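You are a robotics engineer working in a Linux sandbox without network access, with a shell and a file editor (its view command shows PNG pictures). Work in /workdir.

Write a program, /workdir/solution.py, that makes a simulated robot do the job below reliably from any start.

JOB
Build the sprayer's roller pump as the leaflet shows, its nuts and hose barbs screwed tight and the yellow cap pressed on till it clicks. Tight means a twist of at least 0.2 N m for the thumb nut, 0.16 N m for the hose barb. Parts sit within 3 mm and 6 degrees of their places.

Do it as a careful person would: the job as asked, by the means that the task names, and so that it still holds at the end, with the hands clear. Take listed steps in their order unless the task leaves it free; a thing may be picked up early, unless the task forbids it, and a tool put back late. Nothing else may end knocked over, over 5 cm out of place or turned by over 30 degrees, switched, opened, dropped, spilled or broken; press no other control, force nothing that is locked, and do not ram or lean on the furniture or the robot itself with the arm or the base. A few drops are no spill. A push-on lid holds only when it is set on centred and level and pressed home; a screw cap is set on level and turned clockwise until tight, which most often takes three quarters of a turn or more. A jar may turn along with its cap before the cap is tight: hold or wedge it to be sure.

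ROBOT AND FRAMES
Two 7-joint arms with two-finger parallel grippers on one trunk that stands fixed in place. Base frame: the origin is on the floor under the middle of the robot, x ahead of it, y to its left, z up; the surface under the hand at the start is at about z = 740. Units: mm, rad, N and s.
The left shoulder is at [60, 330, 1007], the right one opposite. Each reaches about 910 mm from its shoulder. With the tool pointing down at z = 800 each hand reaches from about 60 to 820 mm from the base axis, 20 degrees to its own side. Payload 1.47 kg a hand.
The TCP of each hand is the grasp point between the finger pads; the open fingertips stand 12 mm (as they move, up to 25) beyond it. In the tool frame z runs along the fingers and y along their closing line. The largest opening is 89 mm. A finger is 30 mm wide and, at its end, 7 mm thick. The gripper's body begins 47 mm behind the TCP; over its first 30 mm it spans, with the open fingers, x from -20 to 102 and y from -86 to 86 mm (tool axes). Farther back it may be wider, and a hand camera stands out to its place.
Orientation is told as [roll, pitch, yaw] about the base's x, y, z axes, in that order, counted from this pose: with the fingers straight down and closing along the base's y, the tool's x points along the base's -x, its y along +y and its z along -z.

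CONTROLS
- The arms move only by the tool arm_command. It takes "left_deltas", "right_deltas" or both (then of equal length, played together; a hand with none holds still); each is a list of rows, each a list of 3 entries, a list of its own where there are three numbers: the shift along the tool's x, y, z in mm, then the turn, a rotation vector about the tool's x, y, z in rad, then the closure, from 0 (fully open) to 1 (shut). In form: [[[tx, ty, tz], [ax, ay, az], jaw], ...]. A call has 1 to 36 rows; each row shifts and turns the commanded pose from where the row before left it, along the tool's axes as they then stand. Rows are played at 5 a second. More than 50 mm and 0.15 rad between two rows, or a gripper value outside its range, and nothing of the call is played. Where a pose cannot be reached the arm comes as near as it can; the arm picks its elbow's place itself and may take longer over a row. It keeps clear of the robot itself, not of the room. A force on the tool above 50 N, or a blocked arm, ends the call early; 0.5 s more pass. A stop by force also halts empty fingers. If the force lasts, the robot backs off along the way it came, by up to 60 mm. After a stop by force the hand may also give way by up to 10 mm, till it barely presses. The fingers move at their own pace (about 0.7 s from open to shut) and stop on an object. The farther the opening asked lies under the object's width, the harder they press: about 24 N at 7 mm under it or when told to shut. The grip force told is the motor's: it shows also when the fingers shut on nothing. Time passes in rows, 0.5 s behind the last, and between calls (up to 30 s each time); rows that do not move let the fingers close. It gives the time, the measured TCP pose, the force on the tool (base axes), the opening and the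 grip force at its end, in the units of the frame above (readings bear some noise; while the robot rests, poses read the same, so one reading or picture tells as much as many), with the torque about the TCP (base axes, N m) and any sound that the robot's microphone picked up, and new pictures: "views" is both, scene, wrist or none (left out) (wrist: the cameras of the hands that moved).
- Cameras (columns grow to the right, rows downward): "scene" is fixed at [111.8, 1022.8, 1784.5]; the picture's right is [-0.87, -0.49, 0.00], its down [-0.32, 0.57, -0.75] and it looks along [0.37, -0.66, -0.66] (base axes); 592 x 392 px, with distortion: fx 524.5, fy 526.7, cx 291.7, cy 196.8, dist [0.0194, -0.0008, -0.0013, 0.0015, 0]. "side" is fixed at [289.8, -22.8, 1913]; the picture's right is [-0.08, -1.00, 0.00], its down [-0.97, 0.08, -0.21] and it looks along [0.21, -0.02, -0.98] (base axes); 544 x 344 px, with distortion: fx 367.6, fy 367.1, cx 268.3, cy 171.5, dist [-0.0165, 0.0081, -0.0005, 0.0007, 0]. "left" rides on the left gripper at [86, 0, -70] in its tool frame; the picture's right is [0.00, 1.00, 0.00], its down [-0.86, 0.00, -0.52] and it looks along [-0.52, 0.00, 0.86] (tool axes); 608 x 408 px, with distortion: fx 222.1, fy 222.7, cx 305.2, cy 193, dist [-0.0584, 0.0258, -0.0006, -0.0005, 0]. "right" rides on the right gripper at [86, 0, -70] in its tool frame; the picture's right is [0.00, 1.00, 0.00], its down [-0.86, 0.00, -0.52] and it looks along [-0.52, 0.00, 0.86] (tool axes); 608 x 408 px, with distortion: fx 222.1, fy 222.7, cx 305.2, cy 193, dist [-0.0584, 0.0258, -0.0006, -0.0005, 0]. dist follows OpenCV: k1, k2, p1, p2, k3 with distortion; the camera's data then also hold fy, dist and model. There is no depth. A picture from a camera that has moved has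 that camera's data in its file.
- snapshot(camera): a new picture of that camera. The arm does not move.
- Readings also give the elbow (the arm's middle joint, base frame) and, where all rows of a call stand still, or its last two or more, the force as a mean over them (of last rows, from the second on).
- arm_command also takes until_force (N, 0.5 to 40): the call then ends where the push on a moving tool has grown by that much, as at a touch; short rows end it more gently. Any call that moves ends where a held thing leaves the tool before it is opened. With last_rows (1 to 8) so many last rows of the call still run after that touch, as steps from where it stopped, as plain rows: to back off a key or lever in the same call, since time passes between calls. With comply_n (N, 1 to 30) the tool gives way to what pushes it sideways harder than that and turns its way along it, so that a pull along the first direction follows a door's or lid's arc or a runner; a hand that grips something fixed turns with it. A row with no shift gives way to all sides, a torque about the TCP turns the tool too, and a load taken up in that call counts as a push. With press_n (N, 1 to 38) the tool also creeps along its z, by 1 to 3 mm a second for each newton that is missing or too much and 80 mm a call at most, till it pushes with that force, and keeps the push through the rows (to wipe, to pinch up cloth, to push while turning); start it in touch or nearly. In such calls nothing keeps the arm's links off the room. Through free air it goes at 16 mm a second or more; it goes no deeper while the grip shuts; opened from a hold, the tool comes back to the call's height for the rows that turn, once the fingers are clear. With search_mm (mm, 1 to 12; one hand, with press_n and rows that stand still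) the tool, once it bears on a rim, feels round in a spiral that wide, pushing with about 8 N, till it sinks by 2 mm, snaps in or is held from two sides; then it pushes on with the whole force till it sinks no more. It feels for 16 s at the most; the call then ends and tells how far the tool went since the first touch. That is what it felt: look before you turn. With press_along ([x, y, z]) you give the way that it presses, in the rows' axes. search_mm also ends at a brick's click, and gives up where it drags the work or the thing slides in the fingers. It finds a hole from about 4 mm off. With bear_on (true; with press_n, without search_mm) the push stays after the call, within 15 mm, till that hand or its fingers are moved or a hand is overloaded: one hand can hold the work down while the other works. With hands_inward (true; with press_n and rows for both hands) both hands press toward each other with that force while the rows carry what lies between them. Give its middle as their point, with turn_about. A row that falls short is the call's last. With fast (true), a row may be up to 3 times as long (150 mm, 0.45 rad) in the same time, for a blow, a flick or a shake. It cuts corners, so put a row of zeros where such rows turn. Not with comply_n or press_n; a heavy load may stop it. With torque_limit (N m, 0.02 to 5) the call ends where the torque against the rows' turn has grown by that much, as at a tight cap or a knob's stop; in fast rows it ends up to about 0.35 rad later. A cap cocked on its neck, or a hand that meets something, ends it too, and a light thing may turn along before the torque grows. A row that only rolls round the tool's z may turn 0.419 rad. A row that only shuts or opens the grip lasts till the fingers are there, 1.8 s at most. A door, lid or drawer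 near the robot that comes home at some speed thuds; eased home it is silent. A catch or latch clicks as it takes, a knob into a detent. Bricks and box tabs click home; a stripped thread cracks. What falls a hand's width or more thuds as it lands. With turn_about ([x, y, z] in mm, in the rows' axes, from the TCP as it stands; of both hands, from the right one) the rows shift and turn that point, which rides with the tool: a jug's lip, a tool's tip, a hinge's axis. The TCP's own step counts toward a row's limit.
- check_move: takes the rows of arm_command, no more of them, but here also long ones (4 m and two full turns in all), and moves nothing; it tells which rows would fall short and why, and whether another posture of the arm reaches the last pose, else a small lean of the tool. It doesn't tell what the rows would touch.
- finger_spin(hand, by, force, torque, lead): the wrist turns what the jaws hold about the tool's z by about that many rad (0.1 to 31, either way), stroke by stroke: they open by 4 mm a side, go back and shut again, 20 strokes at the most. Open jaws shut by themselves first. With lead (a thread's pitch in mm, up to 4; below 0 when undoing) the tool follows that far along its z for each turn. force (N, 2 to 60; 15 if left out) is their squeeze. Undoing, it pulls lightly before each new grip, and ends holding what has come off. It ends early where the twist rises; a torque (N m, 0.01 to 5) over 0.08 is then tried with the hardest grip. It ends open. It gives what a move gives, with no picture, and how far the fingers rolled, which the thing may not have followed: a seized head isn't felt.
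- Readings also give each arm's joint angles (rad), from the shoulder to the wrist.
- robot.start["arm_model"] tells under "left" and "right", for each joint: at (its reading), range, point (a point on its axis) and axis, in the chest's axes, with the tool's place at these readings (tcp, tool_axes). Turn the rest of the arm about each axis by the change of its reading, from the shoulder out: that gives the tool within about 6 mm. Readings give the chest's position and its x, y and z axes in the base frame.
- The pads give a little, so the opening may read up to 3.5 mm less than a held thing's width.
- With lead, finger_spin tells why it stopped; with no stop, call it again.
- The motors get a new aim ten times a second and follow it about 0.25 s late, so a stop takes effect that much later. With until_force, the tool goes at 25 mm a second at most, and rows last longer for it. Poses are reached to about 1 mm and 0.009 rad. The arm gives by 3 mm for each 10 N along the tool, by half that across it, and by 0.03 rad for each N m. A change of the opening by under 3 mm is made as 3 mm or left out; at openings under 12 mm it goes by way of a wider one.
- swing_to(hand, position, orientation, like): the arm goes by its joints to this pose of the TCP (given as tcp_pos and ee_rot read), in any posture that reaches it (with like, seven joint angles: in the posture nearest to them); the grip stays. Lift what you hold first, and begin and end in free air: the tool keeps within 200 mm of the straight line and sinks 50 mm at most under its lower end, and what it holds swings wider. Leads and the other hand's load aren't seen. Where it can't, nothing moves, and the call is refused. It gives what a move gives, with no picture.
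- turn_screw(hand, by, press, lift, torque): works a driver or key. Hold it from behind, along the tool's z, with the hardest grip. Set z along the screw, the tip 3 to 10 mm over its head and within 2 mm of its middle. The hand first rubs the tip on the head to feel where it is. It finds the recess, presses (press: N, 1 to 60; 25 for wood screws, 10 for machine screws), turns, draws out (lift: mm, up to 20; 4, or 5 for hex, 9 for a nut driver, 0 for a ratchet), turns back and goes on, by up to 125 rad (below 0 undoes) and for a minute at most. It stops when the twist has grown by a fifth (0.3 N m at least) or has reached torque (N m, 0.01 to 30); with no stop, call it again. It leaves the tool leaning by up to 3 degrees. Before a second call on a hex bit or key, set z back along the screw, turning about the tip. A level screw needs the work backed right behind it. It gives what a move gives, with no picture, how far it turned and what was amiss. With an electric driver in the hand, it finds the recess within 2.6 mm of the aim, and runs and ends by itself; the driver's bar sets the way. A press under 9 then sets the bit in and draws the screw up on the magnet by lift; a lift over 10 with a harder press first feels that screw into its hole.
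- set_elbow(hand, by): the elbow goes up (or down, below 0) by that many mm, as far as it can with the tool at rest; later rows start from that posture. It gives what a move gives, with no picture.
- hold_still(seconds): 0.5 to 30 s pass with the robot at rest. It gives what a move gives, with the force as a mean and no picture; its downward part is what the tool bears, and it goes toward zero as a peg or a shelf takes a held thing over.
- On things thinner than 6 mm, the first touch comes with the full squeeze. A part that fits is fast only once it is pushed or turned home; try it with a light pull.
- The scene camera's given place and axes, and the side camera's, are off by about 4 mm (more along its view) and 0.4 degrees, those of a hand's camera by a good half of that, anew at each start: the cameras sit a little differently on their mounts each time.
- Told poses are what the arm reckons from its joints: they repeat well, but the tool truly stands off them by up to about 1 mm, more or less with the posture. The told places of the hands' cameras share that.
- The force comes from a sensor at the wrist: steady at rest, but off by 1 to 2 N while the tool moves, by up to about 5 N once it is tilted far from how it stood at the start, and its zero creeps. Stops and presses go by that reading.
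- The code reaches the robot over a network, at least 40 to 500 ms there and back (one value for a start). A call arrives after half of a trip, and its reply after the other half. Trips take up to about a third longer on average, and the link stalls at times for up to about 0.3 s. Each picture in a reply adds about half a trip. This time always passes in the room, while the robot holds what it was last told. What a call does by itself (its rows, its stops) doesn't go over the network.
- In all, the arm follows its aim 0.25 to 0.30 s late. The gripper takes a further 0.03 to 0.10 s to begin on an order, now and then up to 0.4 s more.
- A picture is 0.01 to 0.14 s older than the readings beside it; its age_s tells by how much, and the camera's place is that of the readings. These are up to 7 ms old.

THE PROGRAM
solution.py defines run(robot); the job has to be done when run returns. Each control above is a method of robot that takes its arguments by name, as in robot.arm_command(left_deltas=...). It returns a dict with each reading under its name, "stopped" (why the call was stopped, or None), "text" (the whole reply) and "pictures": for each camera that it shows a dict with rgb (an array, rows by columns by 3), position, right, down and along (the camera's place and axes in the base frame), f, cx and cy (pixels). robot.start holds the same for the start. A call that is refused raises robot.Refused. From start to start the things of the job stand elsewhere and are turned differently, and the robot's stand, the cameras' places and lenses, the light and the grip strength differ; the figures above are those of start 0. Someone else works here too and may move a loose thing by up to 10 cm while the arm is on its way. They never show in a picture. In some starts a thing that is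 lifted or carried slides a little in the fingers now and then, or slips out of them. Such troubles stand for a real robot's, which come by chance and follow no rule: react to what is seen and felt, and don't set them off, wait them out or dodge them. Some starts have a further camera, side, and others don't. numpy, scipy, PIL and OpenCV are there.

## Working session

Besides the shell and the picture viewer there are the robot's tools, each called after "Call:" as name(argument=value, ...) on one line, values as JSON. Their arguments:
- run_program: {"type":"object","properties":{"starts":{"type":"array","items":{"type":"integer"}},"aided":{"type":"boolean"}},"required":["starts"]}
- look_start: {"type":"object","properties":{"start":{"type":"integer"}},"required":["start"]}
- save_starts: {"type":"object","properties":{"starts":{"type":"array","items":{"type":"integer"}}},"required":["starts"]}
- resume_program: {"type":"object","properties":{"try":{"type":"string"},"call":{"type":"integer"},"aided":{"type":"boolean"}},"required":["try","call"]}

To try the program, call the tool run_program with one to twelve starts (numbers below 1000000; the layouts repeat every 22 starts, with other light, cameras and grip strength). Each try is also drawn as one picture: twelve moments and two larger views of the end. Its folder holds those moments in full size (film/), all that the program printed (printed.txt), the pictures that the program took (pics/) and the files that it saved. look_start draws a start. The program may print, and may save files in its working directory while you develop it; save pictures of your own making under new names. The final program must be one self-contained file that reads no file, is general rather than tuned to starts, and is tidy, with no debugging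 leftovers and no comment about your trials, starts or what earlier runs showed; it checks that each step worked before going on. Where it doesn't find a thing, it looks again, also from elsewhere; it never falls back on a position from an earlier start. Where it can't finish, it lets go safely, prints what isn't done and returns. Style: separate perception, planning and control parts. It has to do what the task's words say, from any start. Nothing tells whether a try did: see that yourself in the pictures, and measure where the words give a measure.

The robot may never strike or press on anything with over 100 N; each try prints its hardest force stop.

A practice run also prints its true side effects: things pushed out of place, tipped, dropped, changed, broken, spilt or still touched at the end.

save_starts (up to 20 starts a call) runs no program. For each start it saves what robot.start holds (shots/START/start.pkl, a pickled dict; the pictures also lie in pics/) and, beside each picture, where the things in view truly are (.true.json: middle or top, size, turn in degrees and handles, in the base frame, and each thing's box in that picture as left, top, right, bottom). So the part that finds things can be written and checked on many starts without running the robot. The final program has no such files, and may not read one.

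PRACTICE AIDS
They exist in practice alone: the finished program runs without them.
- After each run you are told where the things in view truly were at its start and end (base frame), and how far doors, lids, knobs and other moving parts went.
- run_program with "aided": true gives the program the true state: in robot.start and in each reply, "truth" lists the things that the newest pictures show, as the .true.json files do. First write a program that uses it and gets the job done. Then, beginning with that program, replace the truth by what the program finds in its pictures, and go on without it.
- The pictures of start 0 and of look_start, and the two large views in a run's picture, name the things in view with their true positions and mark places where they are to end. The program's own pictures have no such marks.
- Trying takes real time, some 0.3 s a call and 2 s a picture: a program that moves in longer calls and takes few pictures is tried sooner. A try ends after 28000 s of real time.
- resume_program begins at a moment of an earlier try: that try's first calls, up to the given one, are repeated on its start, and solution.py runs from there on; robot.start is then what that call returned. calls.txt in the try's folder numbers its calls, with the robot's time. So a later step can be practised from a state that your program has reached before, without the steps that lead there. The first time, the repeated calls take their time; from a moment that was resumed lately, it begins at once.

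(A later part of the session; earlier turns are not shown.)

```bash
cd /workdir && cat src/20_view.py src/25_world.py
```

```text
# ======================================================================================================================
# Perception
# ======================================================================================================================

TABLE_COLOUR = np.array([92.0, 118.0, 102.0])
DOUBTFUL, SURE = 0.7, 1.15
MOUNT_SPREAD = np.array([2.5, 2.5, 2.5, 0.005, 0.005, 0.005])

# Tests on a pixel's redness log(R/G), blueness log(B/G) and brightness (the table's is 1), after white balance.
COLOURS = {
    'table': lambda red, blue, light: red < -0.125,
    'pale': lambda red, blue, light: (abs(red) < 0.125) & (blue > -0.3) & (light > 0.78),
    'dark': lambda red, blue, light: (red > -0.125) & (red < 0.2) & (blue > -0.3) & (light < 0.82),
    'yellow': lambda red, blue, light: (red > -0.1) & (blue < -0.27) & (blue < -0.13 - 1.7 * red) & (light > 0.3),
    'wood': lambda red, blue, light: (red > 0.11) & (blue < -0.08) & (blue > -0.13 - 1.7 * red) & (light > 0.8),
    'brown': lambda red, blue, light: (red > 0.08) & (blue < 0.2 - 0.55 * red) & (light < 1.05),
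    'grey': lambda red, blue, light: abs(red) < 0.125,
    'shiny': lambda red, blue, light: (red > -0.1) & (blue > -0.15 - 0.9 * red) & (light > 0.7),
    'red': lambda red, blue, light: (red > 0.5) & (blue > -0.3),
}


class Camera:
    """A hand's camera: how it truly sits on its mount, and its last known colour balance."""

    def __init__(self):
        self.mount = np.eye(4)
        self.gain = np.ones(3)

    def balance(self, rgb):
        """Sets the gains that give the table its known colour, if enough of it shows."""
        pixels = rgb[::2, ::2].reshape(-1, 3) + 1.0
        pixels = pixels[pixels[:, 1] > 35]
        green = np.log(pixels[:, 1] / pixels[:, 0]) + 0.5 * np.log(pixels[:, 1] / pixels[:, 2])
        greenest = np.sort(green)[-1000:].min(initial=1)
        if greenest > 0.15:
            self.gain = TABLE_COLOUR / np.median(pixels[green > greenest - 0.15], axis=0)


class View:
    """One picture of a hand's camera, rid of its distortion."""

    def __init__(self, picture, camera, tool, width):
        self.camera, self.tool, self.width = camera, tool, width
        axes = np.column_stack([picture['right'], picture['down'], picture['along']])
        self.told = frame(picture['position'], Rotation.from_matrix(axes).as_matrix())
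        self.lens = np.array([[picture['f'], 0, picture['cx']], [0, picture['fy'], picture['cy']], [0, 0, 1]])
        self.size = picture['rgb'].shape[1::-1]
        camera.balance(picture['rgb'])
        source, _ = cv2.initUndistortRectifyMap(self.lens, np.asarray(picture['dist'], float), None, self.lens,
                                                self.size, cv2.CV_32FC2)
        image = cv2.remap((picture['rgb'] * camera.gain).astype(np.float32), source, None, cv2.INTER_CUBIC)
        self.image = cv2.GaussianBlur(image, (0, 0), 0.6)
        self.inside = ((source > 0) & (source < np.subtract(self.size, 1))).all(axis=2)
        self.remount()

    def remount(self):
        """Takes over the camera's place on its mount as now known."""
        self.pose = self.told @ self.camera.mount
        self.eye = self.pose[:3, 3]
        self.matrix = self.lens @ inverse(self.pose)[:3]
        covered = (~self.inside).astype(np.uint8)
        for solid in gripper(round(self.width)).solids[:6]:
            pixels = self.project(apply(self.tool @ GRIPPER_IN_TOOL, solid.corners()))
            cv2.fillConvexPoly(covered, cv2.convexHull(pixels.round().astype(np.int32)), 1)
        covered[int(0.86 * self.size[1]):] = 1
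        covered[0] = covered[:, 0] = covered[:, -1] = 1
        self.clear = cv2.dilate(covered, np.ones((7, 7), np.uint8)) == 0
        self.masks = {}

    def project(self, points):
        seen = points @ self.matrix[:, :3].T + self.matrix[:, 3]
        return seen[..., :2] / np.maximum(seen[..., 2:], 1)

    def places(self, points):
        """Where points fall in the flattened picture; points outside it fall on its border."""
        u, v, w = self.matrix[:, :3] @ points.reshape(-1, 3).T + self.matrix[:, 3:]
        w = np.maximum(w, 1)
        columns = np.minimum(np.maximum(u / w + 0.5, 0), self.size[0] - 1).astype(np.int32)
        rows = np.minimum(np.maximum(v / w + 0.5, 0), self.size[1] - 1).astype(np.int32)
        return (rows * self.size[0] + columns).reshape(points.shape[:-1])

    def rays(self, pixels):
        flat = (np.asarray(pixels, float) - self.lens[:2, 2]) / np.diag(self.lens)[:2]
        return unit(np.concatenate([flat, np.ones_like(flat[..., :1])], axis=-1)) @ self.pose[:3, :3].T

    def at_height(self, pixels, z):
        rays = self.rays(pixels)
        return self.eye + rays * (z - self.eye[2]) / np.minimum(rays[..., 2:], -0.05)

    def mask(self, colour):
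        if colour not in self.masks:
            r, g, b = cv2.split(np.maximum(self.image, 0) + 2)
            self.masks[colour] = COLOURS[colour](np.log(r / g), np.log(b / g), g / TABLE_COLOUR[1]) & self.clear
        return self.masks[colour]

    def sees(self, points, others=()):
        """Which points show in the picture, covered neither by the gripper nor by other things."""
        seen = self.clear.take(self.places(points))
        for other in others:
            if seen.any():
                seen[seen] = ~other.hides(points[seen], self.eye)
        return seen

    def nearest_edges(self, pixels, normals, span):
        """Offsets (px) along the normals to the picture's nearest strong edges, and the strengths of these."""
        offsets = np.arange(-round(2 * span) - 2, round(2 * span) + 3) / 2
        profile = 0
        for side in (-1, 0, 1):
            line = (pixels + side * normals[:, ::-1] * [-1, 1])[:, None] + normals[:, None] * offsets[:, None]
            profile = profile + cv2.remap(self.image, line.astype(np.float32), None, cv2.INTER_CUBIC) / 3
        slope = norm(profile[:, 2:] - profile[:, :-2])
        before, here, after = slope[:, :-2], slope[:, 1:-1], slope[:, 2:]
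        offsets = offsets[2:-2]
        merit = np.where((here > before) & (here >= after), np.sqrt(here) * np.exp(-(offsets / span) ** 2 / 0.72), 0)
        best = np.arange(len(pixels)), merit.argmax(axis=1)
        bend = np.minimum(before[best] - 2 * here[best] + after[best], -1e-6)
        fine = np.clip(0.25 * (before[best] - after[best]) / bend, -0.5, 0.5)
        return offsets[best[1]] + fine, np.where(merit[best] > 0, here[best], 0)


def in_the_way(thing, others, eye):
    """The other things that come near the line of sight to a thing."""
    middle = thing.middle
    length = norm(eye - middle)
    toward = (eye - middle) / length
    near = []
    for other in others:
        offset = other.middle - middle
        miss = norm(offset - toward * np.clip(offset @ toward, 0, length))
        if other is not thing and miss < other.kind.shape.reach + thing.kind.shape.reach:
            near.append(other)
    return near


def outline(thing, view, others):
    """The thing's edges that the view shows, as points and tangents."""
    eye = apply(inverse(thing.pose), view.eye)
    points, tangents = thing.kind.shape.edges(eye)
    shown = view.sees(apply(thing.pose, points))
    shown[shown] = ~thing.kind.shape.hides(points[shown], eye)
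    points, tangents = apply(thing.pose, points[shown]), tangents[shown] @ thing.pose[:3, :3].T
    shown = view.sees(points, in_the_way(thing, others, view.eye))
    return points[shown], tangents[shown]


def edge_equations(thing, view, points, tangents, span):
    """How far the picture's edges lie from the thing's, and how that changes as the thing or the camera moves."""
    pixels = view.project(points)
    along = unit(view.project(points + 0.1 * tangents) - pixels)
    normals = along[:, ::-1] * [1, -1]
    misses, strengths = view.nearest_edges(pixels, normals, span)
    pull = np.column_stack([np.sum((view.project(points + 0.1 * axis) - pixels) * normals, 1) / 0.1
                            for axis in (X, Y, Z)])
    by_thing = np.hstack([pull, np.cross(points - thing.middle, pull)])
    axes = view.pose[:3, :3]
    by_camera = -np.hstack([pull @ axes, np.cross(points - view.eye, pull) @ axes])
    return misses, np.clip((strengths - 4) / 14, 0, 1), by_thing, by_camera


def resting_spread(thing, place=6.0, height=0.4):
    """How far a thing on a level top may be off, as a 6x6 covariance of shift and turn."""
    spread = np.diag([place ** 2, place ** 2, height ** 2, 0.003 ** 2, 0.003 ** 2, 0])
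    upright = abs(thing.axis[2]) > 0.99
    if not upright or thing.kind.period:
        spread[5, 5] = 0.15 ** 2
    if not upright:
        tipping = unit(np.cross(Z, thing.axis))
        spread[3:, 3:] += 0.02 ** 2 * np.outer(tipping, tipping)
        if thing.kind is ROTOR:
            spread[3:, 3:] += 0.15 ** 2 * np.outer(thing.axis, thing.axis)
    return spread + 1e-8 * np.eye(6)


def fit(things, spread, views, others=(), spans=(5, 3.5, 2.5, 1.5, 1.5), camera=None):
    """Moves the things, and the camera on its mount if one is given, until their edges lie on the pictures' edges.

    spread is the covariance of the things' shifts and turns. Returns the share of the edges that are borne out.
    """
    size = 6 * len(things) + 6
    stiffness = np.linalg.inv(block_diag(spread, np.diag(MOUNT_SPREAD ** 2)))
    moved, borne_out = np.zeros(size), 0.0
    for span in spans:
        rows, misses, weights = [], [], []
        for (k, thing), view in itertools.product(enumerate(things), views):
            points, tangents = outline(thing, view, [*things, *others])
            if len(points) > 3:
                zoom = max(1.0, view.lens[0, 0] / norm(thing.middle - view.eye)) if span > 2 else 1.0
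                miss, weight, by_thing, by_camera = edge_equations(thing, view, points, tangents, span * zoom)
                row = np.zeros((len(points), size))
                row[:, 6 * k:6 * k + 6] = by_thing
                row[:, -6:] = by_camera * (view.camera is camera)
                rows.append(row / zoom), misses.append(miss / zoom), weights.append(weight)
        if not rows:
            return 0.0
        rows, misses, weights = np.vstack(rows), np.concatenate(misses), np.concatenate(weights)
        step = np.zeros(size)
        for _ in range(6):
            trust = weights / (1 + ((misses - rows @ step) / (0.25 * span)) ** 2)
            step = np.linalg.solve(rows.T @ (rows * trust[:, None]) + stiffness,
                                   rows.T @ (trust * misses) - stiffness @ moved)
        moved += step
        for thing, own in zip(things, step.reshape(-1, 6)):
            thing.pose = shifted(turned(thing.pose, own[3:], thing.middle), own[:3])
        if camera:
            camera.mount = camera.mount @ frame(step[-6:-3], turn(step[-3:]))
            for view in views:
                view.remount()
        borne_out = float(np.mean(weights * (abs(misses - rows @ step) < 0.9)))
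    return borne_out


def colour_share(colour, points, views, others=()):
    """For each point, the share of the views in which it shows in this colour."""
    hits, counts = 0.0, 0.0
    for view in views:
        places = view.places(points)
        seen = view.sees(points[0], others)[None] if others else view.clear.take(places)
        hits, counts = hits + (seen & view.mask(colour).take(places)), counts + seen
    return (hits + 0.005) / (counts + 0.01)


def likeness(kind, poses, views, others=()):
    """How well poses agree with the pictures' colours, 1 at best. A single pose may have others in front of it."""
    score = 1.0
    for colour, points, weight in kind.spots:
        points = points @ poses[:, :3, :3].transpose(0, 2, 1) + poses[:, None, :3, 3]
        share = colour_share(colour, points, views, others)
        score = score - abs(weight) * (1 - share if weight > 0 else share ** 3).mean(axis=1)
    return score


def best_views(point, views, others, count=5):
    """The views that show a point from nearest and steepest."""
    around = point + np.vstack([ring(8, 0, 4), [[0, 0, 0]]])
    clear = [view for view in views if view.sees(around, others).sum() >= 4]
    return sorted(clear, key=lambda view: norm(view.eye - point) / unit(view.eye - point)[2] ** 2)[:count]


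def blobs(colour, view, least, most):
    """The middles of patches of a colour that would cover between least and most square mm of the table."""
    mask = cv2.morphologyEx(view.mask(colour).astype(np.uint8), cv2.MORPH_OPEN, np.ones((2, 2), np.uint8))
    if colour == 'red':
        mask = cv2.morphologyEx(mask, cv2.MORPH_CLOSE, np.ones((31, 31), np.uint8))
    _, _, stats, middles = cv2.connectedComponentsWithStats(mask)
    for area, pixel in zip(stats[1:, cv2.CC_STAT_AREA], middles[1:]):
        if area > 15:
            a, b, c = view.at_height(pixel + np.array([[0, 0], [1, 0], [0, 1]]), TABLE + 15)
            if least < area * norm(np.cross(b - a, c - a)) < most:
                yield pixel


def levels_under(point, fixtures):
    """The heights at which something may rest near a point."""
    levels = [TABLE]
    for fixture in fixtures:
        if fixture.distance(np.array([[point[0], point[1], TABLE + 1]]))[0] < 20:
            levels += [TABLE + level for level in fixture.kind.levels]
    return levels


def guess_rest(kind, tilt, level, view, pixel, views):
    """The resting thing of a kind, near a pixel's line of sight, that agrees best with the views; and its likeness."""
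    poses = []
    for rotation in kind.rests(tilt):
        middle = rotation @ kind.spots[0][1].mean(axis=0)
        lift = level - (kind.shape.corners @ rotation[2]).min()
        poses.append(frame(view.at_height(pixel, lift + middle[2]) - middle, rotation))
    poses = np.array(poses)
    for stage, step in enumerate(np.geomspace(max(6, kind.shape.reach / 5), 1.5, 3 + int(kind.shape.reach / 50))):
        poses = np.repeat(poses, 9, axis=0)
        poses[:, :2, 3] += np.tile(list(itertools.product((-step, 0, step), repeat=2)), (len(poses) // 9, 1))
        scores = likeness(kind, poses, views)
        poses = poses[np.argsort(-scores)[:max(60 >> stage, 8)]]
    return Thing(kind, poses[0]), float(scores.max())


def overlap(thing, others):
    inner = apply(thing.pose, thing.kind.spots[0][1])
    return any(np.mean(other.distance(inner) < -1.5) > 0.1 for other in others)


def borne(thing, others):
    """Whether the table or another thing lies right under the thing's lowest points."""
    corners = thing.corners
    lowest = corners[corners[:, 2] < corners[:, 2].min() + 1]
    return lowest[0, 2] < TABLE + 2 or any(other.distance(lowest.mean(axis=0)) < 3 for other in others)


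def on_bench(point):
    return 230 < point[0] < 1000 and abs(point[1]) < 900


def detect(kinds, views, known, wanted=on_bench, enough=None):
    """Finds resting things of some kinds that share a colour. Returns them with their scores, the surest first."""
    colour, reach = kinds[0].colour, max(kind.shape.reach for kind in kinds)
    seeds = [(view, pixel) for view in views for pixel in blobs(colour, view, 0.15 * reach ** 2, 4 * reach ** 2)]
    seeds.sort(key=lambda seed: seed[0].rays(seed[1])[2])
    found, tried = [], []
    for view, pixel in seeds:
        spot = view.at_height(pixel, TABLE + 20)
        if not wanted(spot) or sum(norm(spot - other) < 0.5 * reach for other in tried) > 1:
            continue
        others = known + [thing for _, thing in found]
        if any(other.hides(spot[None] - 10 * unit(view.eye - spot), view.eye)[0]
               for other in others if other.kind.colour == colour or other.kind.height > 30):
            continue
        tried.append(spot)
        close = best_views(spot, views, known) or [view]
        guesses = [guess_rest(kind, tilt, level, view, pixel, close[:4])
                   for kind in kinds for tilt in kind.tilts for level in levels_under(spot, known)]
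        guesses = [(thing, score) for thing, score in guesses if borne(thing, known) and not overlap(thing, others)]
        candidates = []
        for thing, score in guesses:
            if score > max(0.2, max(score for _, score in guesses) - 0.2):
                edges = fit([thing], resting_spread(thing), close, others)
                tall = [other for other in known if other.kind.height > 50]
                candidates.append((likeness(thing.kind, thing.pose[None], close, tall)[0] + edges, thing))
        if candidates and max(score for score, _ in candidates) > DOUBTFUL:
            found.append(max(candidates, key=lambda pair: pair[0]))
        if sum(score > SURE for score, _ in found) == (enough or sum(kind.count for kind in kinds)):
            break
    return sorted(found, key=lambda pair: -pair[0])


class Bench:
    """The table top as far as the views show it, with the leaflet and whatever else stands about on it."""

    PITCH, CORNER = 5.0, np.array([150.0, -950.0])

    def __init__(self, views, known):
        cells = np.moveaxis(np.indices((190, 400)), 0, -1) * self.PITCH + self.CORNER
        points = np.dstack([cells, np.full(cells.shape[:2], TABLE)])
        bare = np.any([view.mask('table').take(view.places(points)) for view in views], axis=0)
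        labels, _ = ndimage.label(ndimage.binary_opening(bare, iterations=2))
        top = cells[labels == 1 + np.bincount(labels.ravel())[1:].argmax()]
        self.top = Prism(cv2.convexHull(top.astype(np.float32))[:, 0], -1e4, 1e4)
        unexplained = ~bare & (self.top.distance(points) < 0)
        for thing in known:
            unexplained &= thing.distance(points + 3 * Z) > 25
        labels, count = ndimage.label(ndimage.binary_opening(unexplained, np.ones((9, 9))))
        self.patches = [cells[labels == 1 + k] for k in range(count)]

    def holds(self, points, margin=10):
        return self.top.distance(np.asarray(points)) < -margin

    def leaflet(self):
        """The widest patch, set on its near edge."""
        patch = max(self.patches, key=lambda cells: np.ptp(cells[:, 1]), default=None)
        if patch is None or np.ptp(patch[:, 1]) < 0.7 * LEAFLET_WIDTH:
            return None
        front = np.array([(patch[patch[:, 1] == y, 0].min(), y) for y in np.unique(patch[:, 1])])
        middle = front[len(front) // 4:-len(front) // 4]
        slope, offset = np.polyfit(middle[:, 1], middle[:, 0], 1)
        foot = front[abs(front[:, 0] - offset - slope * front[:, 1]) < 10]
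        y = (foot[:, 1].min() + foot[:, 1].max()) / 2
        place = [offset + slope * y - self.PITCH / 2, y, TABLE]
        return Thing(TENT, frame(place, turn(-Z * np.arctan(slope))) @ LEAFLET_STANDING)

    def clutter(self, known):
        """Columns that cover the patches which no known thing explains."""
        columns = []
        for patch in self.patches:
            points = np.column_stack([patch, np.full(len(patch), TABLE + 20)])
            if all(np.median(thing.distance(points)) > 25 for thing in known):
                plan = cv2.convexHull(patch.astype(np.float32))[:, 0]
                columns.append(Thing(Kind('clutter', 1, Shape([Prism(plan, 0, 200)]), 'pale'), frame(TABLE * Z)))
        return columns


class World:
    """What is known of the bench: the pump, the parts in it, the loose parts, and the things to keep clear of."""

    def __init__(self, pump):
        self.pump, self.bench = pump, None
        self.fixtures, self.seated, self.loose = [], [], []

    @property
    def things(self):
        return [self.pump, *self.seated, *self.fixtures, *self.loose]

    def besides(self, *things):
        return [other for other in self.things if other not in things]

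    def lacking(self, kind):
        return kind.count - sum(thing.kind is kind for thing in self.things)

    def open_ground(self, point):
        return self.bench.holds(point) and all(fixture.distance(point) > 3 for fixture in self.fixtures
                                               if not fixture.kind.levels)

    def add_found(self, kinds, views, into, least=DOUBTFUL):
        """Looks for things of some kinds in the views and adds as many as are lacking."""
        for _, group in itertools.groupby(kinds, key=lambda kind: kind.colour if kind is not PLATE else None):
            group = list(group)
            lacking = sum(self.lacking(kind) for kind in group)
            if lacking:
                for score, thing in detect(group, views, self.things, self.open_ground, lacking):
                    if self.lacking(thing.kind) and score > least:
                        into.append(thing)

    def map_bench(self, views):
        """Finds everything on the bench that is not yet in the pump."""
        self.bench, self.fixtures, self.loose = Bench(views, [self.pump]), [], []
        leaflet = self.bench.leaflet()
        self.fixtures += [leaflet] if leaflet else []
        self.add_found((ROLLER_RACK, ROTOR_BLOCK), views, self.fixtures)
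        self.add_found(PARTS, views, self.loose)
        self.fixtures += self.bench.clutter(self.things)

    def still_there(self, thing, views):
        """True or False as the views show the thing in its place or not; None if they do not show that place."""
        others = self.besides(thing)
        inner = apply(thing.pose, thing.kind.spots[0][1])
        shown = [view for view in views if view.sees(inner, in_the_way(thing, others, view.eye)).mean() > 0.6]
        return colour_share(thing.kind.colour, inner[None], shown, others).mean() > 0.45 if shown else None

    def refresh(self, views, near):
        """Forgets loose parts that have left their places near a point, and adds those that have turned up."""
        for thing in [thing for thing in self.loose if norm(thing.middle - near) < 170]:
            if self.still_there(thing, views) is np.False_:
                self.loose.remove(thing)
        self.add_found(PARTS, views, self.loose, SURE - 0.15)

    def locate_pump(self, views, others=()):
        """Fits the pump and the parts in it to the views, as one piece but for the rotor's turn and a little play."""
        things = [self.pump] + [thing for thing in self.seated if thing.kind in (ROTOR, PLATE)]
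        spread = np.kron(np.ones((len(things),) * 2), np.diag([2.0, 2.0, 1.5, 0, 0, 0]) ** 2)
        play = {PUMP: (0.01, 0.002), ROTOR: (0.15, 0.1), PLATE: (0.3, 0.01)}
        spread += block_diag(*[np.diag([shift, shift, 0.05, 0.001, 0.001, spin]) ** 2
                               for shift, spin in (play[thing.kind] for thing in things)])
        before = self.pump.pose
        borne_out = fit(things, spread, views, [*self.besides(*things), *others], spans=(3, 2.5, 1.5, 1.5))
        for thing in self.seated:
            if thing not in things:
                thing.pose = self.pump.pose @ inverse(before) @ thing.pose
        return borne_out
```

```bash
cd /workdir && cat src/30_plan.py; cat dev/off.py dev/t_plan.py dev/t_world.py dev/collect.py dev/build.sh
```

```text
# ======================================================================================================================
# Planning
# ======================================================================================================================

FACINGS = np.arange(24) * np.pi / 12
HALF_FINGER = 15.3


@dataclass(frozen=True)
class Grip:
    """The stretch of a part that the fingers take: its width, its ends, and how far along it the tips go."""
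    width: float
    low: float
    high: float
    depth: float
    on_shoulder: bool = False


GRIPS = {ROTOR: Grip(15, 61.6, 111, 31, True), ROLLER: Grip(19, 0, 44, 14), PLATE: Grip(47.2, 8, 24, 14, True),
         NUT: Grip(25.4, 11, 23, 11), SEAL: Grip(34.6, 0, 8, 6.5), BEARING: Grip(35, 0, 11, 8),
         BARB: Grip(18.8, 24.6, 52, 24, True), CAP: Grip(24.4, 0, 21.5, 13.5)}


@dataclass(frozen=True)
class Seat:
    """A part's place in the pump. Heights are those of the part's base over the pump's base."""
    kind: Kind
    index: int
    height: float
    entry: float
    release: float

    def pose(self, world):
        pump = world.pump.pose
        if self.kind is ROLLER:
            rotor = next(thing for thing in world.seated if thing.kind is ROTOR)
            slot = heading(azimuth(rotor.pose[:3, 0]) + 2 * np.pi * self.index / SLOTS)
            widest = BORE_RADIUS - GRIPS[ROLLER].width / 2 + slot @ pump[:3, :2] @ BORE_CENTRE
            place = rotor.pose[:3, 3] + slot * min((SLOT_RADIUS - 0.5 + widest) / 2, SLOT_RADIUS + 1)
        else:
            place = apply(pump, {NUT: STUDS, BARB: PORTS}.get(self.kind, np.zeros((1, 3)))[self.index])
        return frame([*place[:2], pump[2, 3] + self.height], turn(Z * azimuth(pump[:3, 0])))


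SHAFT_TOP = FLOOR - STUB + ROTOR.height
SEATS = [Seat(kind, index, *heights) for kind, *heights in (
    (ROTOR, FLOOR - STUB, FACE - STUB, FLOOR - STUB),
    (ROLLER, FLOOR, FACE, FLOOR + GRIPS[ROLLER].depth + 2.5),
    (PLATE, FACE, SHAFT_TOP, FACE),
    (NUT, FACE + PLATE_THICKNESS, STUD_TOP, STUD_TOP),
    (SEAL, FACE + POCKET_FLOOR, SHAFT_TOP, FACE + BOSS_TOP),
    (BEARING, FACE + POCKET_FLOOR + SEAL.height, SHAFT_TOP, FACE + BOSS_TOP - 2),
    (BARB, PORT_TOP - THREAD_LENGTH, PORT_TOP, PORT_TOP),
    (CAP, SHAFT_TOP - 19, SHAFT_TOP, SHAFT_TOP - 19)) for index in range(kind.count)]


@dataclass
class Grasp:
    """A way to take a part: the tool's pose, the width between the fingers then, and their opening before."""
    tool: np.ndarray
    width: float
    opening: float = 0.0
    cost: float = 0.0


@dataclass
class Plan:
    """One hand takes a part and lets go of it with the tool at release: in a seat, or else on the table."""
    hand: str
    thing: Thing
    grasp: Grasp
    release: np.ndarray
    cost: float
    seat: Seat = None


def tool_pose(position, facing, lean=0.0):
    """The tool pointing down with its camera toward facing; a lean above 0 raises the camera."""
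    return frame(position, turn(Z * (facing + np.pi)) @ turn(Y * lean) @ TOOL_DOWN)


def nearest_to(points, thing, within):
    near = points[norm(points - thing.middle) < thing.kind.shape.reach + within]
    return float(thing.distance(near).min()) if len(near) else within


def room(tool, opening, obstacles, load=None, balls=None, enough=25.0):
    """How much nearer the gripper, its load and the arm could safely come to the table or an obstacle."""
    fingers, rest = (apply(tool, points) for points in gripper_skin(round(opening)))
    groups = [(fingers, 1.0), (rest, 5.0)]
    groups += [] if load is None else [(apply(tool, load), 1.0)]
    groups += [] if balls is None else [(balls, 60.0)]
    least = min([enough, rest[:, 2].min() - TABLE - 6] + ([] if balls is None else [balls[:, 2].min() - TABLE - 70]))
    for obstacle in obstacles:
        if norm(obstacle.middle - tool[:3, 3]) < obstacle.kind.shape.reach + 420:
            least = min(least, *(nearest_to(points, obstacle, enough + gap) - gap for points, gap in groups))
    return least


def room_from_above(tool, opening, obstacles, balls):
    """The room that there is on the way straight down to a pose."""
    least = room(tool, opening, obstacles, balls=balls)
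    for rise in (15, 35):
        if least > 0:
            least = min(least, room(shifted(tool, rise * Z), opening, obstacles))
    return least


def crowding(least_room):
    return 6 / (least_room + 1.5)


def side_grasp(thing, facing, lean):
    """The fingers close across the part's axis."""
    grip, tool = GRIPS[thing.kind], tool_pose((0, 0, 0), facing, lean)
    along, across = tool[:3, 2] @ thing.axis, norm(np.cross(tool[:3, 2], thing.axis))
    place = grip.high - grip.depth if along < 0 else grip.low + grip.depth
    if grip.on_shoulder:
        back = HALF_FINGER * across if along < 0 else HALF_FINGER * (1 + along) / max(across, 0.1)
        place = max(grip.high - grip.depth, grip.low + 1 + back)
    lying = abs(thing.axis[2]) < 0.5
    tip = apply(thing.pose, place * Z) + 5 * lying * tool[:3, 2]
    short = max(0.0, thing.corners[:, 2].min() + 1.5 + HALF_FINGER * abs(np.sin(lean)) - tip[2])
    if lean > 0 and not lying:
        slide = min(short / np.sin(lean), 10.0)
        tip, short = tip + slide * tool[:3, 0], short - slide * np.sin(lean)
    tool[:3, 3] = tip + short * Z - fingertip(grip.width) * tool[:3, 2]
    return Grasp(tool, grip.width, cost=2 * abs(lean)) if place < grip.high + 4 else None


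def end_grasp(thing, facing, lean):
    """The fingers close on the two ends of a lying part."""
    tool, width = tool_pose((0, 0, 0), facing, lean), thing.kind.height + 1
    height = thing.corners[:, 2].min() + 2.5 + HALF_FINGER * np.sin(lean)
    tool[:3, 3] = np.append(thing.middle[:2], height) - fingertip(width) * tool[:3, 2]
    return Grasp(tool, width, cost=2 + 2 * lean)


def all_grasps(thing):
    tilt, toward = tilt_of(thing.pose), azimuth(thing.axis)
    if np.sin(tilt) < 0.07:
        leans = np.radians((0, 12, 24, 33, 42) if tilt < 1 else (0, 30, 45))
        found = [side_grasp(thing, facing, lean) for facing in FACINGS for lean in leans]
    elif tilt < 0.7:
        found = [side_grasp(thing, toward + flip, sign * tilt + more)
                 for flip, sign in ((np.pi, 1), (0, -1)) for more in (0, 0.3, 0.6)]
    else:
        found = [side_grasp(thing, toward + flip, lean)
                 for flip in (0, np.pi) for lean in np.radians((-34, -30, -25, 0, 15, 30, 42))]
        if thing.kind.height < 70:
            found += [end_grasp(thing, toward + side * np.pi / 2, lean) for side in (-1, 1)
                      for lean in (0, 0.25, 0.5, 0.7)]
    return [grasp for grasp in found if grasp]


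class Planner:
    """Chooses hands, grasps, places and ways."""

    def __init__(self, world, arms):
        self.world, self.arms = world, arms

    def reachable(self, hand, tools, rise=90):
        """For tool poses: the postures, which of them serve with room above, and what they cost."""
        angles, fine = self.arms[hand].solve(np.concatenate([tools, frame(rise * Z) @ np.array(tools)]))
        angles, fine = angles[:len(tools)], fine.reshape(2, -1).all(axis=0)
        return angles, fine, 0.15 * abs(angles[:, 6]) + 0.2 * abs(angles[:, 4]) + 2 * np.maximum(0, 1 - angles[:, 3])

    def free_grasps(self, hand, thing, grasps):
        """Those of the grasps that the hand can make, the best first."""
        if not grasps:
            return
        angles, fine, strain = self.reachable(hand, [grasp.tool for grasp in grasps])
        costs = strain + [grasp.cost for grasp in grasps]
        obstacles, waiting = self.world.besides(thing), []
        for k in sorted(np.flatnonzero(fine), key=lambda k: costs[k]):
            while waiting and waiting[0].cost < costs[k] + crowding(25):
                yield waiting.pop(0)
            grasp, balls = grasps[k], self.arms[hand].balls(angles[k])[0]
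            for gap, extra in ((7, 0), (3.5, 0.8)):
                opening = min(grasp.width + 2 * gap, 88)
                least = room_from_above(grasp.tool, opening, obstacles, balls)
                if least > 0:
                    waiting.append(Grasp(grasp.tool, grasp.width, opening, costs[k] + extra + crowding(least)))
                if least > 4:
                    break
            waiting.sort(key=lambda free: free.cost)
        yield from waiting

    def best_release(self, hand, thing, grasp, goals, costs, gap):
        """The best of the tool poses that bring the part to one of the goals: cost and index, or None."""
        tools = np.array(goals) @ inverse(thing.pose) @ grasp.tool
        angles, fine, strain = self.reachable(hand, tools)
        costs = strain + costs + 0.1 * abs(angles[:, 6] - self.arms[hand].solve(grasp.tool)[0][0, 6])
        obstacles, best = self.world.besides(thing), None
        for k in sorted(np.flatnonzero(fine), key=lambda k: costs[k])[:60]:
            if best and best[0] < costs[k] + crowding(8):
                break
            balls = self.arms[hand].balls(angles[k])[0]
            least = room_from_above(shifted(tools[k], 3 * Z), grasp.width + 2 * gap, obstacles, balls)
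            if least > 0 and (not best or costs[k] + crowding(least) < best[0]):
                best = costs[k] + crowding(least), k, tools[k]
        return best

    def seat_release(self, hand, thing, grasp, seat):
        period = thing.kind.period if thing.kind is not BARB else 0
        spins = np.arange(0, 2 * np.pi - 0.01, period) if period else FACINGS
        above = shifted(seat.pose(self.world), (seat.release - seat.height) * Z)
        return self.best_release(hand, thing, grasp, [turned(above, Z * spin) for spin in spins], 0, 3.5)

    def serves(self, hand, seat):
        """Whether the hand could put a part into the seat."""
        thing = Thing(seat.kind, seat.pose(self.world))
        facing = azimuth(thing.middle - self.arms[hand].shoulder)
        return self.seat_release(hand, thing, side_grasp(thing, facing, 0), seat) is not None

    def into_seat(self, hand, thing, seats):
        """A plan that takes the part along its axis and puts it straight into one of the seats."""
        grasps = [grasp for grasp in all_grasps(thing) if grasp.tool[:3, 2] @ thing.axis < -0.995]
        for grasp in itertools.islice(self.free_grasps(hand, thing, grasps), 5):
            for seat in seats:
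                best = self.seat_release(hand, thing, grasp, seat)
                if best:
                    return Plan(hand, thing, grasp, best[2], grasp.cost + best[0], seat)
        return None

    def free_spots(self, thing, hands):
        """Places on the table, clear of everything else, that one of the hands reaches with ease; the nearest first."""
        spots = np.array([(x, y, TABLE) for x in range(320, 720, 35) for y in range(-520, 700, 35)])
        spots = spots[self.world.bench.holds(spots, 70)]
        away = np.array([norm((spots - self.arms[hand].shoulder)[:, :2]) for hand in hands])
        spots = spots[((away > 360) & (away < 640)).any(axis=0)]
        gaps = np.min([other.distance(spots + 10 * Z) for other in self.world.besides(thing)], axis=0)
        gaps -= thing.kind.shape.reach
        costs = (norm(spots - thing.middle) + 0.5 * norm(spots - self.world.pump.middle)) / 300 + 30 / (gaps.clip(1) + 5)
        order = [k for k in np.argsort(costs) if gaps[k] > 20]
        return spots[order], costs[order]

    def onto_table(self, hand, thing, takers, upright):
        """Plans that set the part down within the takers' reach: standing, or else lying."""
        spots, costs = self.free_spots(thing, takers)
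        near = np.flatnonzero(norm((spots - self.arms[hand].shoulder)[:, :2]) < 680)[:30:3]
        grasps = [(grasp, set_down(thing, grasp, upright)) for grasp in all_grasps(thing)]
        grasps = [grasp for grasp, rotation in grasps if rotation is not None] if len(near) else []
        for grasp in itertools.islice(self.free_grasps(hand, thing, grasps), 6):
            rotation = set_down(thing, grasp, upright)
            base = -rotation @ thing.kind.shape.middle * [1, 1, 0] - (thing.kind.shape.corners @ rotation[2]).min() * Z
            goals = [frame(spots[k], turn(Z * yaw)) @ frame(base, rotation) for k in near for yaw in FACINGS]
            extra = np.repeat(costs[near], len(FACINGS))
            for _ in range(1 if upright else 12):
                best = self.best_release(hand, thing, grasp, goals, extra, 6)
                if not best:
                    break
                yield Plan(hand, thing, grasp, best[2], grasp.cost + best[0] + 3)
                extra[best[1] % len(FACINGS)::len(FACINGS)] += 5

    def plan(self, things, seats, last_hand):
        """The next move that brings one of the parts nearer to one of the seats, or None."""
        hands = sorted(self.arms, key=lambda hand: hand != last_hand)
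        served = {hand: list(itertools.islice((seat for seat in seats if self.serves(hand, seat)), 2))
                  for hand in hands}
        takers = [hand for hand in hands if served[hand]]
        for hand in hands:
            nearest = sorted(things, key=lambda thing: norm(thing.middle - self.arms[hand].shoulder))
            plans = (self.into_seat(hand, thing, served[hand]) for thing in nearest if served[hand])
            if plan := next((plan for plan in plans if plan), None):
                return plan
        for thing in things if takers else []:
            plans = [plan for hand in hands if (plan := next(self.onto_table(hand, thing, takers, True), None))]
            if plans:
                return min(plans, key=lambda plan: plan.cost)
        for thing, hand in itertools.product(things if takers else [], hands):
            for plan in self.onto_table(hand, thing, hands, False):
                if self.can_stand(thing, plan, takers):
                    return plan
        return None

    def can_stand(self, thing, plan, takers):
        """Whether the part can be stood up from where the plan leaves it."""
        pose = thing.pose
        thing.pose = plan.release @ inverse(plan.grasp.tool) @ pose
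        possible = any(next(self.onto_table(hand, thing, takers, True), None) for hand in self.arms)
        thing.pose = pose
        return possible

    def way(self, hand, start, angles, goal, opening, load):
        """Poses to pass through, straight up from the start first and straight down to the goal last."""
        arm, obstacles = self.arms[hand], self.world.things
        skin = np.vstack([gripper_skin(round(opening))[0]] + ([] if load is None else [load]))
        best = -np.inf, None
        for pull, floor in itertools.product((0, 130), TABLE + np.array([0, 85, 120, 155, 200])):
            ends = [arm.within_reach(shifted(pose, max(0, floor - apply(pose, skin)[:, 2].min()) * Z))
                    for pose in (start, goal)]
            postures = list(arm.solve(ends)[0])
            if ends[0][2, 3] < start[2, 3] + 1:
                ends[0], postures[0] = start, angles
            if pull:
                middle = arm.forward(np.mean(postures, axis=0)[None])[0][0]
                ends.insert(1, shifted(middle, pull * unit((arm.shoulder - middle[:3, 3]) * [1, 1, 0])))
                posture, fine = arm.solve(ends[1])
                if not fine[0]:
                    continue
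                postures.insert(1, posture[0])
            path = np.vstack([np.linspace(a, b, 4 + int(12 * abs(b - a)[:4].max() + 3 * abs(b - a)[4:].max()))
                              for a, b in zip(postures, postures[1:])])
            tools = arm.forward(path)[0]
            rooms = [min(room(tool, opening, obstacles, load, balls), apply(tool, skin)[:, 2].min() - TABLE - 10)
                     for tool, balls in zip(tools, arm.balls(path))]
            merit = min(rooms) - min(22, rooms[0] - 2, rooms[-1] - 2) if min(rooms) > 8 else min(rooms) - 22
            if merit >= 0:
                return ends
            best = max(best, (merit, ends), key=lambda pair: pair[0])
        return best[1]


def set_down(thing, grasp, upright):
    """The part's rotation, standing or else lying, after a turn about the fingers' closing line; None if there is none."""
    closing, rotation = grasp.tool[:3, 1], thing.pose[:3, :3]
    if abs(closing @ thing.axis) > 0.5:
        return None if upright else rotation
    if upright:
        flipped = thing.kind.two_ended and grasp.tool[:3, 2] @ thing.axis > 0
        change = turn_onto(thing.axis, -Z if flipped else Z)
    elif thing.axis[2] < -0.7:
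        change = turn_onto(thing.axis, -unit(grasp.tool[:3, 2] * [1, 1, 0] + 1e-6 * X))
    else:
        change = np.eye(3) if thing.axis[2] < 0.5 else None
    if change is None:
        return None
    pointing, camera = change @ grasp.tool[:3, 2], change @ grasp.tool[:3, 0]
    return change @ rotation if pointing[2] < -0.4 and camera[2] > -0.58 else None
import sys,pickle,glob,time
sys.path.insert(0,'/workdir/dev')
for f in sorted(glob.glob('/workdir/src/*.py')): exec(compile(open(f).read(),f,'exec'))
from truth import truth
from PIL import Image
np.set_printoptions(precision=2,suppress=True,linewidth=160)
def tool_of(r,h): return frame(r[h+'_tcp_pos'],Rotation.from_euler('xyz',r[h+'_ee_rot']).as_matrix()@TOOL_DOWN)
def load(run):
    cams={'left':Camera(),'right':Camera()}; V=[]
    for p in pickle.load(open(f'/workdir/runs/{run}/shots.pkl','rb')):
        v=View(p,cams[p['cam']],tool_of(p['read'],p['cam']),p['read'][p['cam']+'_width']); v.rgb=np.clip(v.image,0,255).astype(np.uint8); v.tag=p.get('tag'); v.hand=p['cam']; V.append(v)
    return V,cams
def draw(v,things,sc=2,label=True):
    im=cv2.resize(v.rgb,None,fx=sc,fy=sc,interpolation=cv2.INTER_CUBIC)
    for t in things:
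        P,_=outline(t,v,things)
        if len(P):
            uv=v.project(P)
            for u in uv: cv2.circle(im,tuple(int(a) for a in (u+.5)*sc-.5),1 if sc>2 else 0,(0,255,255) if t.kind.colour!='pale' else (255,0,255),-1)
            if label: cv2.putText(im,t.kind.name[:6],tuple(int(a) for a in uv.min(0)*sc),0,0.35,(255,255,255))
    return im
def sheet(ims,cols,out='/tmp/a.png'):
    ims=list(ims)
    while len(ims)%cols: ims.append(ims[0]*0)
    Image.fromarray(np.vstack([np.hstack(ims[i:i+cols]) for i in range(0,len(ims),cols)])).save(out)
PAL={'table':(0,90,0),'pale':(255,255,255),'yellow':(255,255,0),'dark':(60,60,200),'wood':(255,150,80),'brown':(120,60,0),'red':(255,0,0)}
def classes(v):
    im=np.zeros_like(v.rgb); im[v.clear]=(255,0,255)
    for k,c in PAL.items(): im[v.mask(k)]=c
    return im
STARTS=(0,3,5,6,8,10,14,15,19,21)
NAMES={'slotted rotor':ROTOR,'pump roller':ROLLER,'end plate':PLATE,'shaft seal':SEAL,'pump bearing':BEARING,'thumb nut':NUT}
def true_things(s):
    out=[]
    for t in truth(s):
        k=NAMES[t['name']]; c=np.array(t['centre']); 
        th=Thing(k,frame(c-Z*k.height/2,turn(Z*np.radians(t['yaw'])+(Z*np.pi/4 if k is PLATE else 0)*0))); th.tilt=t['tilt']; th.c=c; out.append(th)
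    return out
def fmt(t,sc=None): return f"{t.kind.name[:6]}{'' if sc is None else '[%.2f]'%sc}({t.pose[0,3]:.1f},{t.pose[1,3]:.1f},{t.pose[2,3]:.1f}"+(f" tilt {np.degrees(tilt_of(t.pose)):.0f}" if tilt_of(t.pose)>.1 else f" y{np.degrees(wrap(azimuth(t.pose[:3,0]),t.kind.period)):.1f}" if t.kind.period else '')+")"
def crop(v,things,c,h=60,k=4):
    im=Image.fromarray(draw(v,things,k,False)); u=v.project(np.asarray(c,float))*k
    return np.array(im.crop((int(u[0])-h*k,int(u[1])-h*k,int(u[0])+h*k,int(u[1])+h*k)))
exec(open('/workdir/dev/off.py').read())
import os
KINDS={k.name:k for k in PARTS+(PUMP,ROLLER_RACK,ROTOR_BLOCK,TENT)}
def get_world(s):
    fn=f'/tmp/W{s}.pkl'
    V,c=load(f'006_start{s}')
    if os.path.exists(fn):
        pp,bench,fx,lo=pickle.load(open(fn,'rb')); w=World(Thing(PUMP,pp)); w.bench=bench
        w.fixtures=[Thing(KINDS[n],p) for n,p in fx]; w.loose=[Thing(KINDS[n],p) for n,p in lo]; w.fixtures+=bench.clutter(w.things); return w
    pump=detect([PUMP],V[:2],[])[0][1]
    for h in ('right','left'):
        pump.pose[2,3]=TABLE
        fit([pump],resting_spread(pump,height=0.05),[v for v in V if v.hand==h and v.tag=='calib'],spans=(7,5,4,3,2,1.5,1.5),camera=c[h])
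    for v in V: v.remount()
    w=World(pump); w.map_bench(V[2:])
    pickle.dump((pump.pose,w.bench,[(t.kind.name,t.pose) for t in w.fixtures if t.kind.name!='clutter'],[(t.kind.name,t.pose) for t in w.loose]),open(fn,'wb')); return w
def kins(s):
    S=pickle.load(open(f'/workdir/shots/{s}/start.pkl','rb')); ch=frame(S['chest position'],np.array(S['chest axes']).T)
    return {h:Kinematics(S['arm_model'][h],ch) for h in('left','right')}
def lean_of(T): return np.degrees(np.arcsin(T[2,0]))
def simulate(s,w):
    P=Planner(w,kins(s)); free=list(SEATS); log=[]; t0=time.time(); n=0; hand='left'
    while free:
        kind=free[0].kind; seats=[x for x in free if x.kind is kind]; plan=None
        ths=[t for t in w.loose if t.kind is kind]
        plan=P.plan(ths,seats,hand); hand=plan.hand if plan else hand
        n+=1
        if not plan or n>45:
            log.append(f'\n   FAIL {[fmt(t) for t in ths]}\n'); free=[x for x in free if x.kind is not kind]; continue
        t=plan.thing; log.append(f"{kind.name[:3]}{plan.hand[0]}{'' if plan.seat else '>'}{'%.0f'%lean_of(plan.grasp.tool) if abs(lean_of(plan.grasp.tool))>1 else ''}{'!' if plan.grasp.opening<plan.grasp.width+10 else ''}({plan.cost:.1f})")
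        t.pose=plan.release@inverse(plan.grasp.tool)@t.pose
        if t.kind.two_ended and t.axis[2]<-.9: t.pose=turned(t.pose,X*np.pi,t.middle)
        if plan.seat: t.pose=plan.seat.pose(w); w.loose.remove(t); w.seated.append(t); free.remove(plan.seat)
    print(s,'%.0fs'%(time.time()-t0),n,' '.join(log),flush=True)
if __name__=='__main__':
    for s in eval(sys.argv[1]): simulate(s,get_world(s))
exec(open('/workdir/dev/off.py').read())
def world(s,verbose=False):
    V,c=load(f'006_start{s}'); t0=time.time()
    pump=detect([PUMP],V[:2],[])[0][1]
    for h in ('right','left'):
        vs=[v for v in V if v.hand==h and v.tag=='calib']
        pump.pose[2,3]=TABLE
        e=fit([pump],resting_spread(pump,height=0.05),vs,spans=(7,5,4,3,2,1.5,1.5),camera=c[h])
        if verbose: print('  ',h,'%.2f'%e,c[h].mount[:3,3],np.degrees(turn_of(c[h].mount[:3,:3])),fmt(pump))
    for v in V: v.remount()
    bench=Bench(V[2:],[pump]); lf=bench.leaflet(); known=[pump,lf]; out=[]
    for kinds in([ROLLER_RACK,ROTOR_BLOCK],[ROTOR],[PLATE],[ROLLER],[NUT,CAP],[BEARING],[BARB,SEAL]):
        f=detect(kinds,V[2:],known,lambda p: bench.holds(p) and lf.distance(p)>5)
        for k in kinds:
            g=[(sc,t) for sc,t in f if t.kind is k]; known+=[t for _,t in g[:k.count]]; out.append((k,g))
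    cl=bench.clutter(known); known+=cl
    if verbose: print('   leaflet',lf.pose[:3,3],'clutter',[(c.corners.min(0)[:2].tolist(),c.corners.max(0)[:2].tolist()) for c in cl])
    return V,known,out,time.time()-t0
for s in eval(sys.argv[1]):
    V,known,out,dt=world(s); tt=true_things(s); line=f'{s} {dt:.0f}s '
    for k,g in out:
        errs=[min((norm(t.middle-u.c) for u in tt if u.kind is k),default=0) for _,t in g[:k.count]]
        line+=f"{k.name[:5]}:{len(g[:k.count])} {g[:k.count][-1][0] if g else 0:.2f}/{g[k.count][0] if len(g)>k.count else 0:.2f} e{max(errs,default=0):.1f} | "
    print(line)
    for k,g in out:
        for sc,t in g[:k.count]:
            u=min((u for u in tt if u.kind is k),key=lambda u:norm(t.middle-u.c),default=None)
            if u and norm(t.middle-u.c)>2.2: print('    ',fmt(t,sc),t.middle,u.c,u.tilt)
    if len(sys.argv)>2: sheet([draw(V[i],[t for k,g in out for _,t in g]+known[:2],1.5) for i in eval(sys.argv[2])],2)
import pickle,time
def tool_pose(p,yaw,lean=0.):
    return frame(p,turn(Z*yaw)@turn(Y*lean)@TOOL_DOWN)
class D:
    def __init__(s,robot):
        s.r=robot; s.last=robot.start; s.shots=[]
        ch=frame(robot.start['chest position'],np.array(robot.start['chest axes']).T)
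        s.k={h:Kinematics(robot.start['arm_model'][h],ch) for h in('left','right')}
    def swing(s,h,T):
        k=s.k[h]; T=T.copy()
        for i in range(40):
            q,ok=k.solve(T)
            if ok[0]: break
            T[:2,3]+=unit((k.shoulder-T[:3,3])[:2])*8
        else: print('no ik',h,T[:3,3],q); return False
        try: s.last=s.r.swing_to(hand=h,position=T[:3,3].tolist(),orientation=Rotation.from_matrix(T[:3,:3]@TOOL_DOWN).as_euler('xyz').tolist(),like=q[0].tolist())
        except s.r.Refused as e: print('refused',e,T[:3,3],q); return False
        if s.last['stopped']: print(s.last['stopped'])
        return True
    def snap(s,h,tag):
        p=dict(s.r.snapshot(camera=h)['pictures'][h]); p.update(tag=tag,cam=h,read={k:v for k,v in s.last.items() if k not in('pictures','text')}); s.shots.append(p)
def run(robot):
    d=D(robot); ps=[]
    for cam in ('left','right'):
        p=dict(robot.start['pictures'][cam]); p.update(tag='start',cam=cam,read={k:v for k,v in robot.start.items() if k not in('pictures','text')}); d.shots.append(p)
    p=robot.start['pictures']['left']; im=p['rgb'].astype(float)
    m=(im[...,0]>1.9*im[...,1])&(im[...,0]>50)&(im[...,1]<1.25*im[...,2])
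    v,u=np.nonzero(m); r=p['along']+np.outer((u-p['cx'])/p['f'],p['right'])+np.outer((v-p['cy'])/p['f'],p['down'])
    P=p['position']+r*((785-p['position'][2])/r[:,2])[:,None]
    c=np.median(P[(P[:,0]>400)&(P[:,0]<730)&(abs(P[:,1])<300)],0)
    park={'left':tool_pose([330,480,1020],np.pi/2+.5),'right':tool_pose([330,-480,1020],-np.pi/2-.5)}
    d.swing('left',park['left'])
    for h,sg in(('right',-1),('left',1)):
        for x,y in((-220,100),(-220,380),(-50,380),(110,350),(110,90),(-50,130)):
            d.swing(h,tool_pose([c[0]+x,c[1]+sg*y,960],np.pi,0.4)); d.snap(h,'survey')
        b=azimuth(c-d.k[h].shoulder)
        for a in (.25,.75,1.25,1.75):
            d.swing(h,tool_pose([c[0],c[1],895],b+a*np.pi)); d.snap(h,'calib')
        d.swing(h,park[h])
    pickle.dump(d.shots,open('shots.pkl','wb'))
#!/bin/bash
# usage: build.sh [extra dev files...]
cd /workdir; cat src/*.py "$@" > solution.py; python -m py_compile solution.py && rm -rf __pycache__; wc -l solution.py
```

View /workdir/start0/pics/000_scene.png

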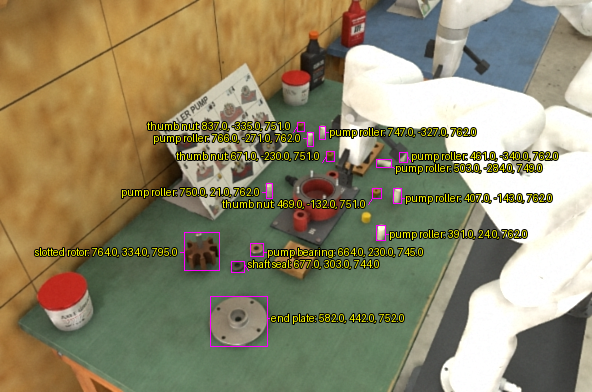

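```bash
cd /workdir && ls runs; ls runs/00[1-5]*/ | head -60; ls /tmp/*.png /tmp/W*.pkl 2>/dev/null
```

```text
003_start5
004_start0
005_start0
006_start0
006_start10
006_start14
006_start15
006_start19
006_start21
006_start3
006_start5
006_start6
006_start8
runs/003_start5/:
pics

runs/004_start0/:
calls.txt
film
film.png
pics
printed.txt
shots.pkl
solution.py

runs/005_start0/:
calls.txt
film
film.png
pics
printed.txt
shots.pkl
solution.py
/tmp/W0.pkl
/tmp/W10.pkl
/tmp/W14.pkl
/tmp/W15.pkl
/tmp/W19.pkl
/tmp/W21.pkl
/tmp/W3.pkl
/tmp/W5.pkl
/tmp/W6.pkl
/tmp/W8.pkl
/tmp/a.png
/tmp/b.png
/tmp/c.png
/tmp/m0.png
/tmp/m1.png
/tmp/m2.png
/tmp/m3.png
/tmp/o.png
```

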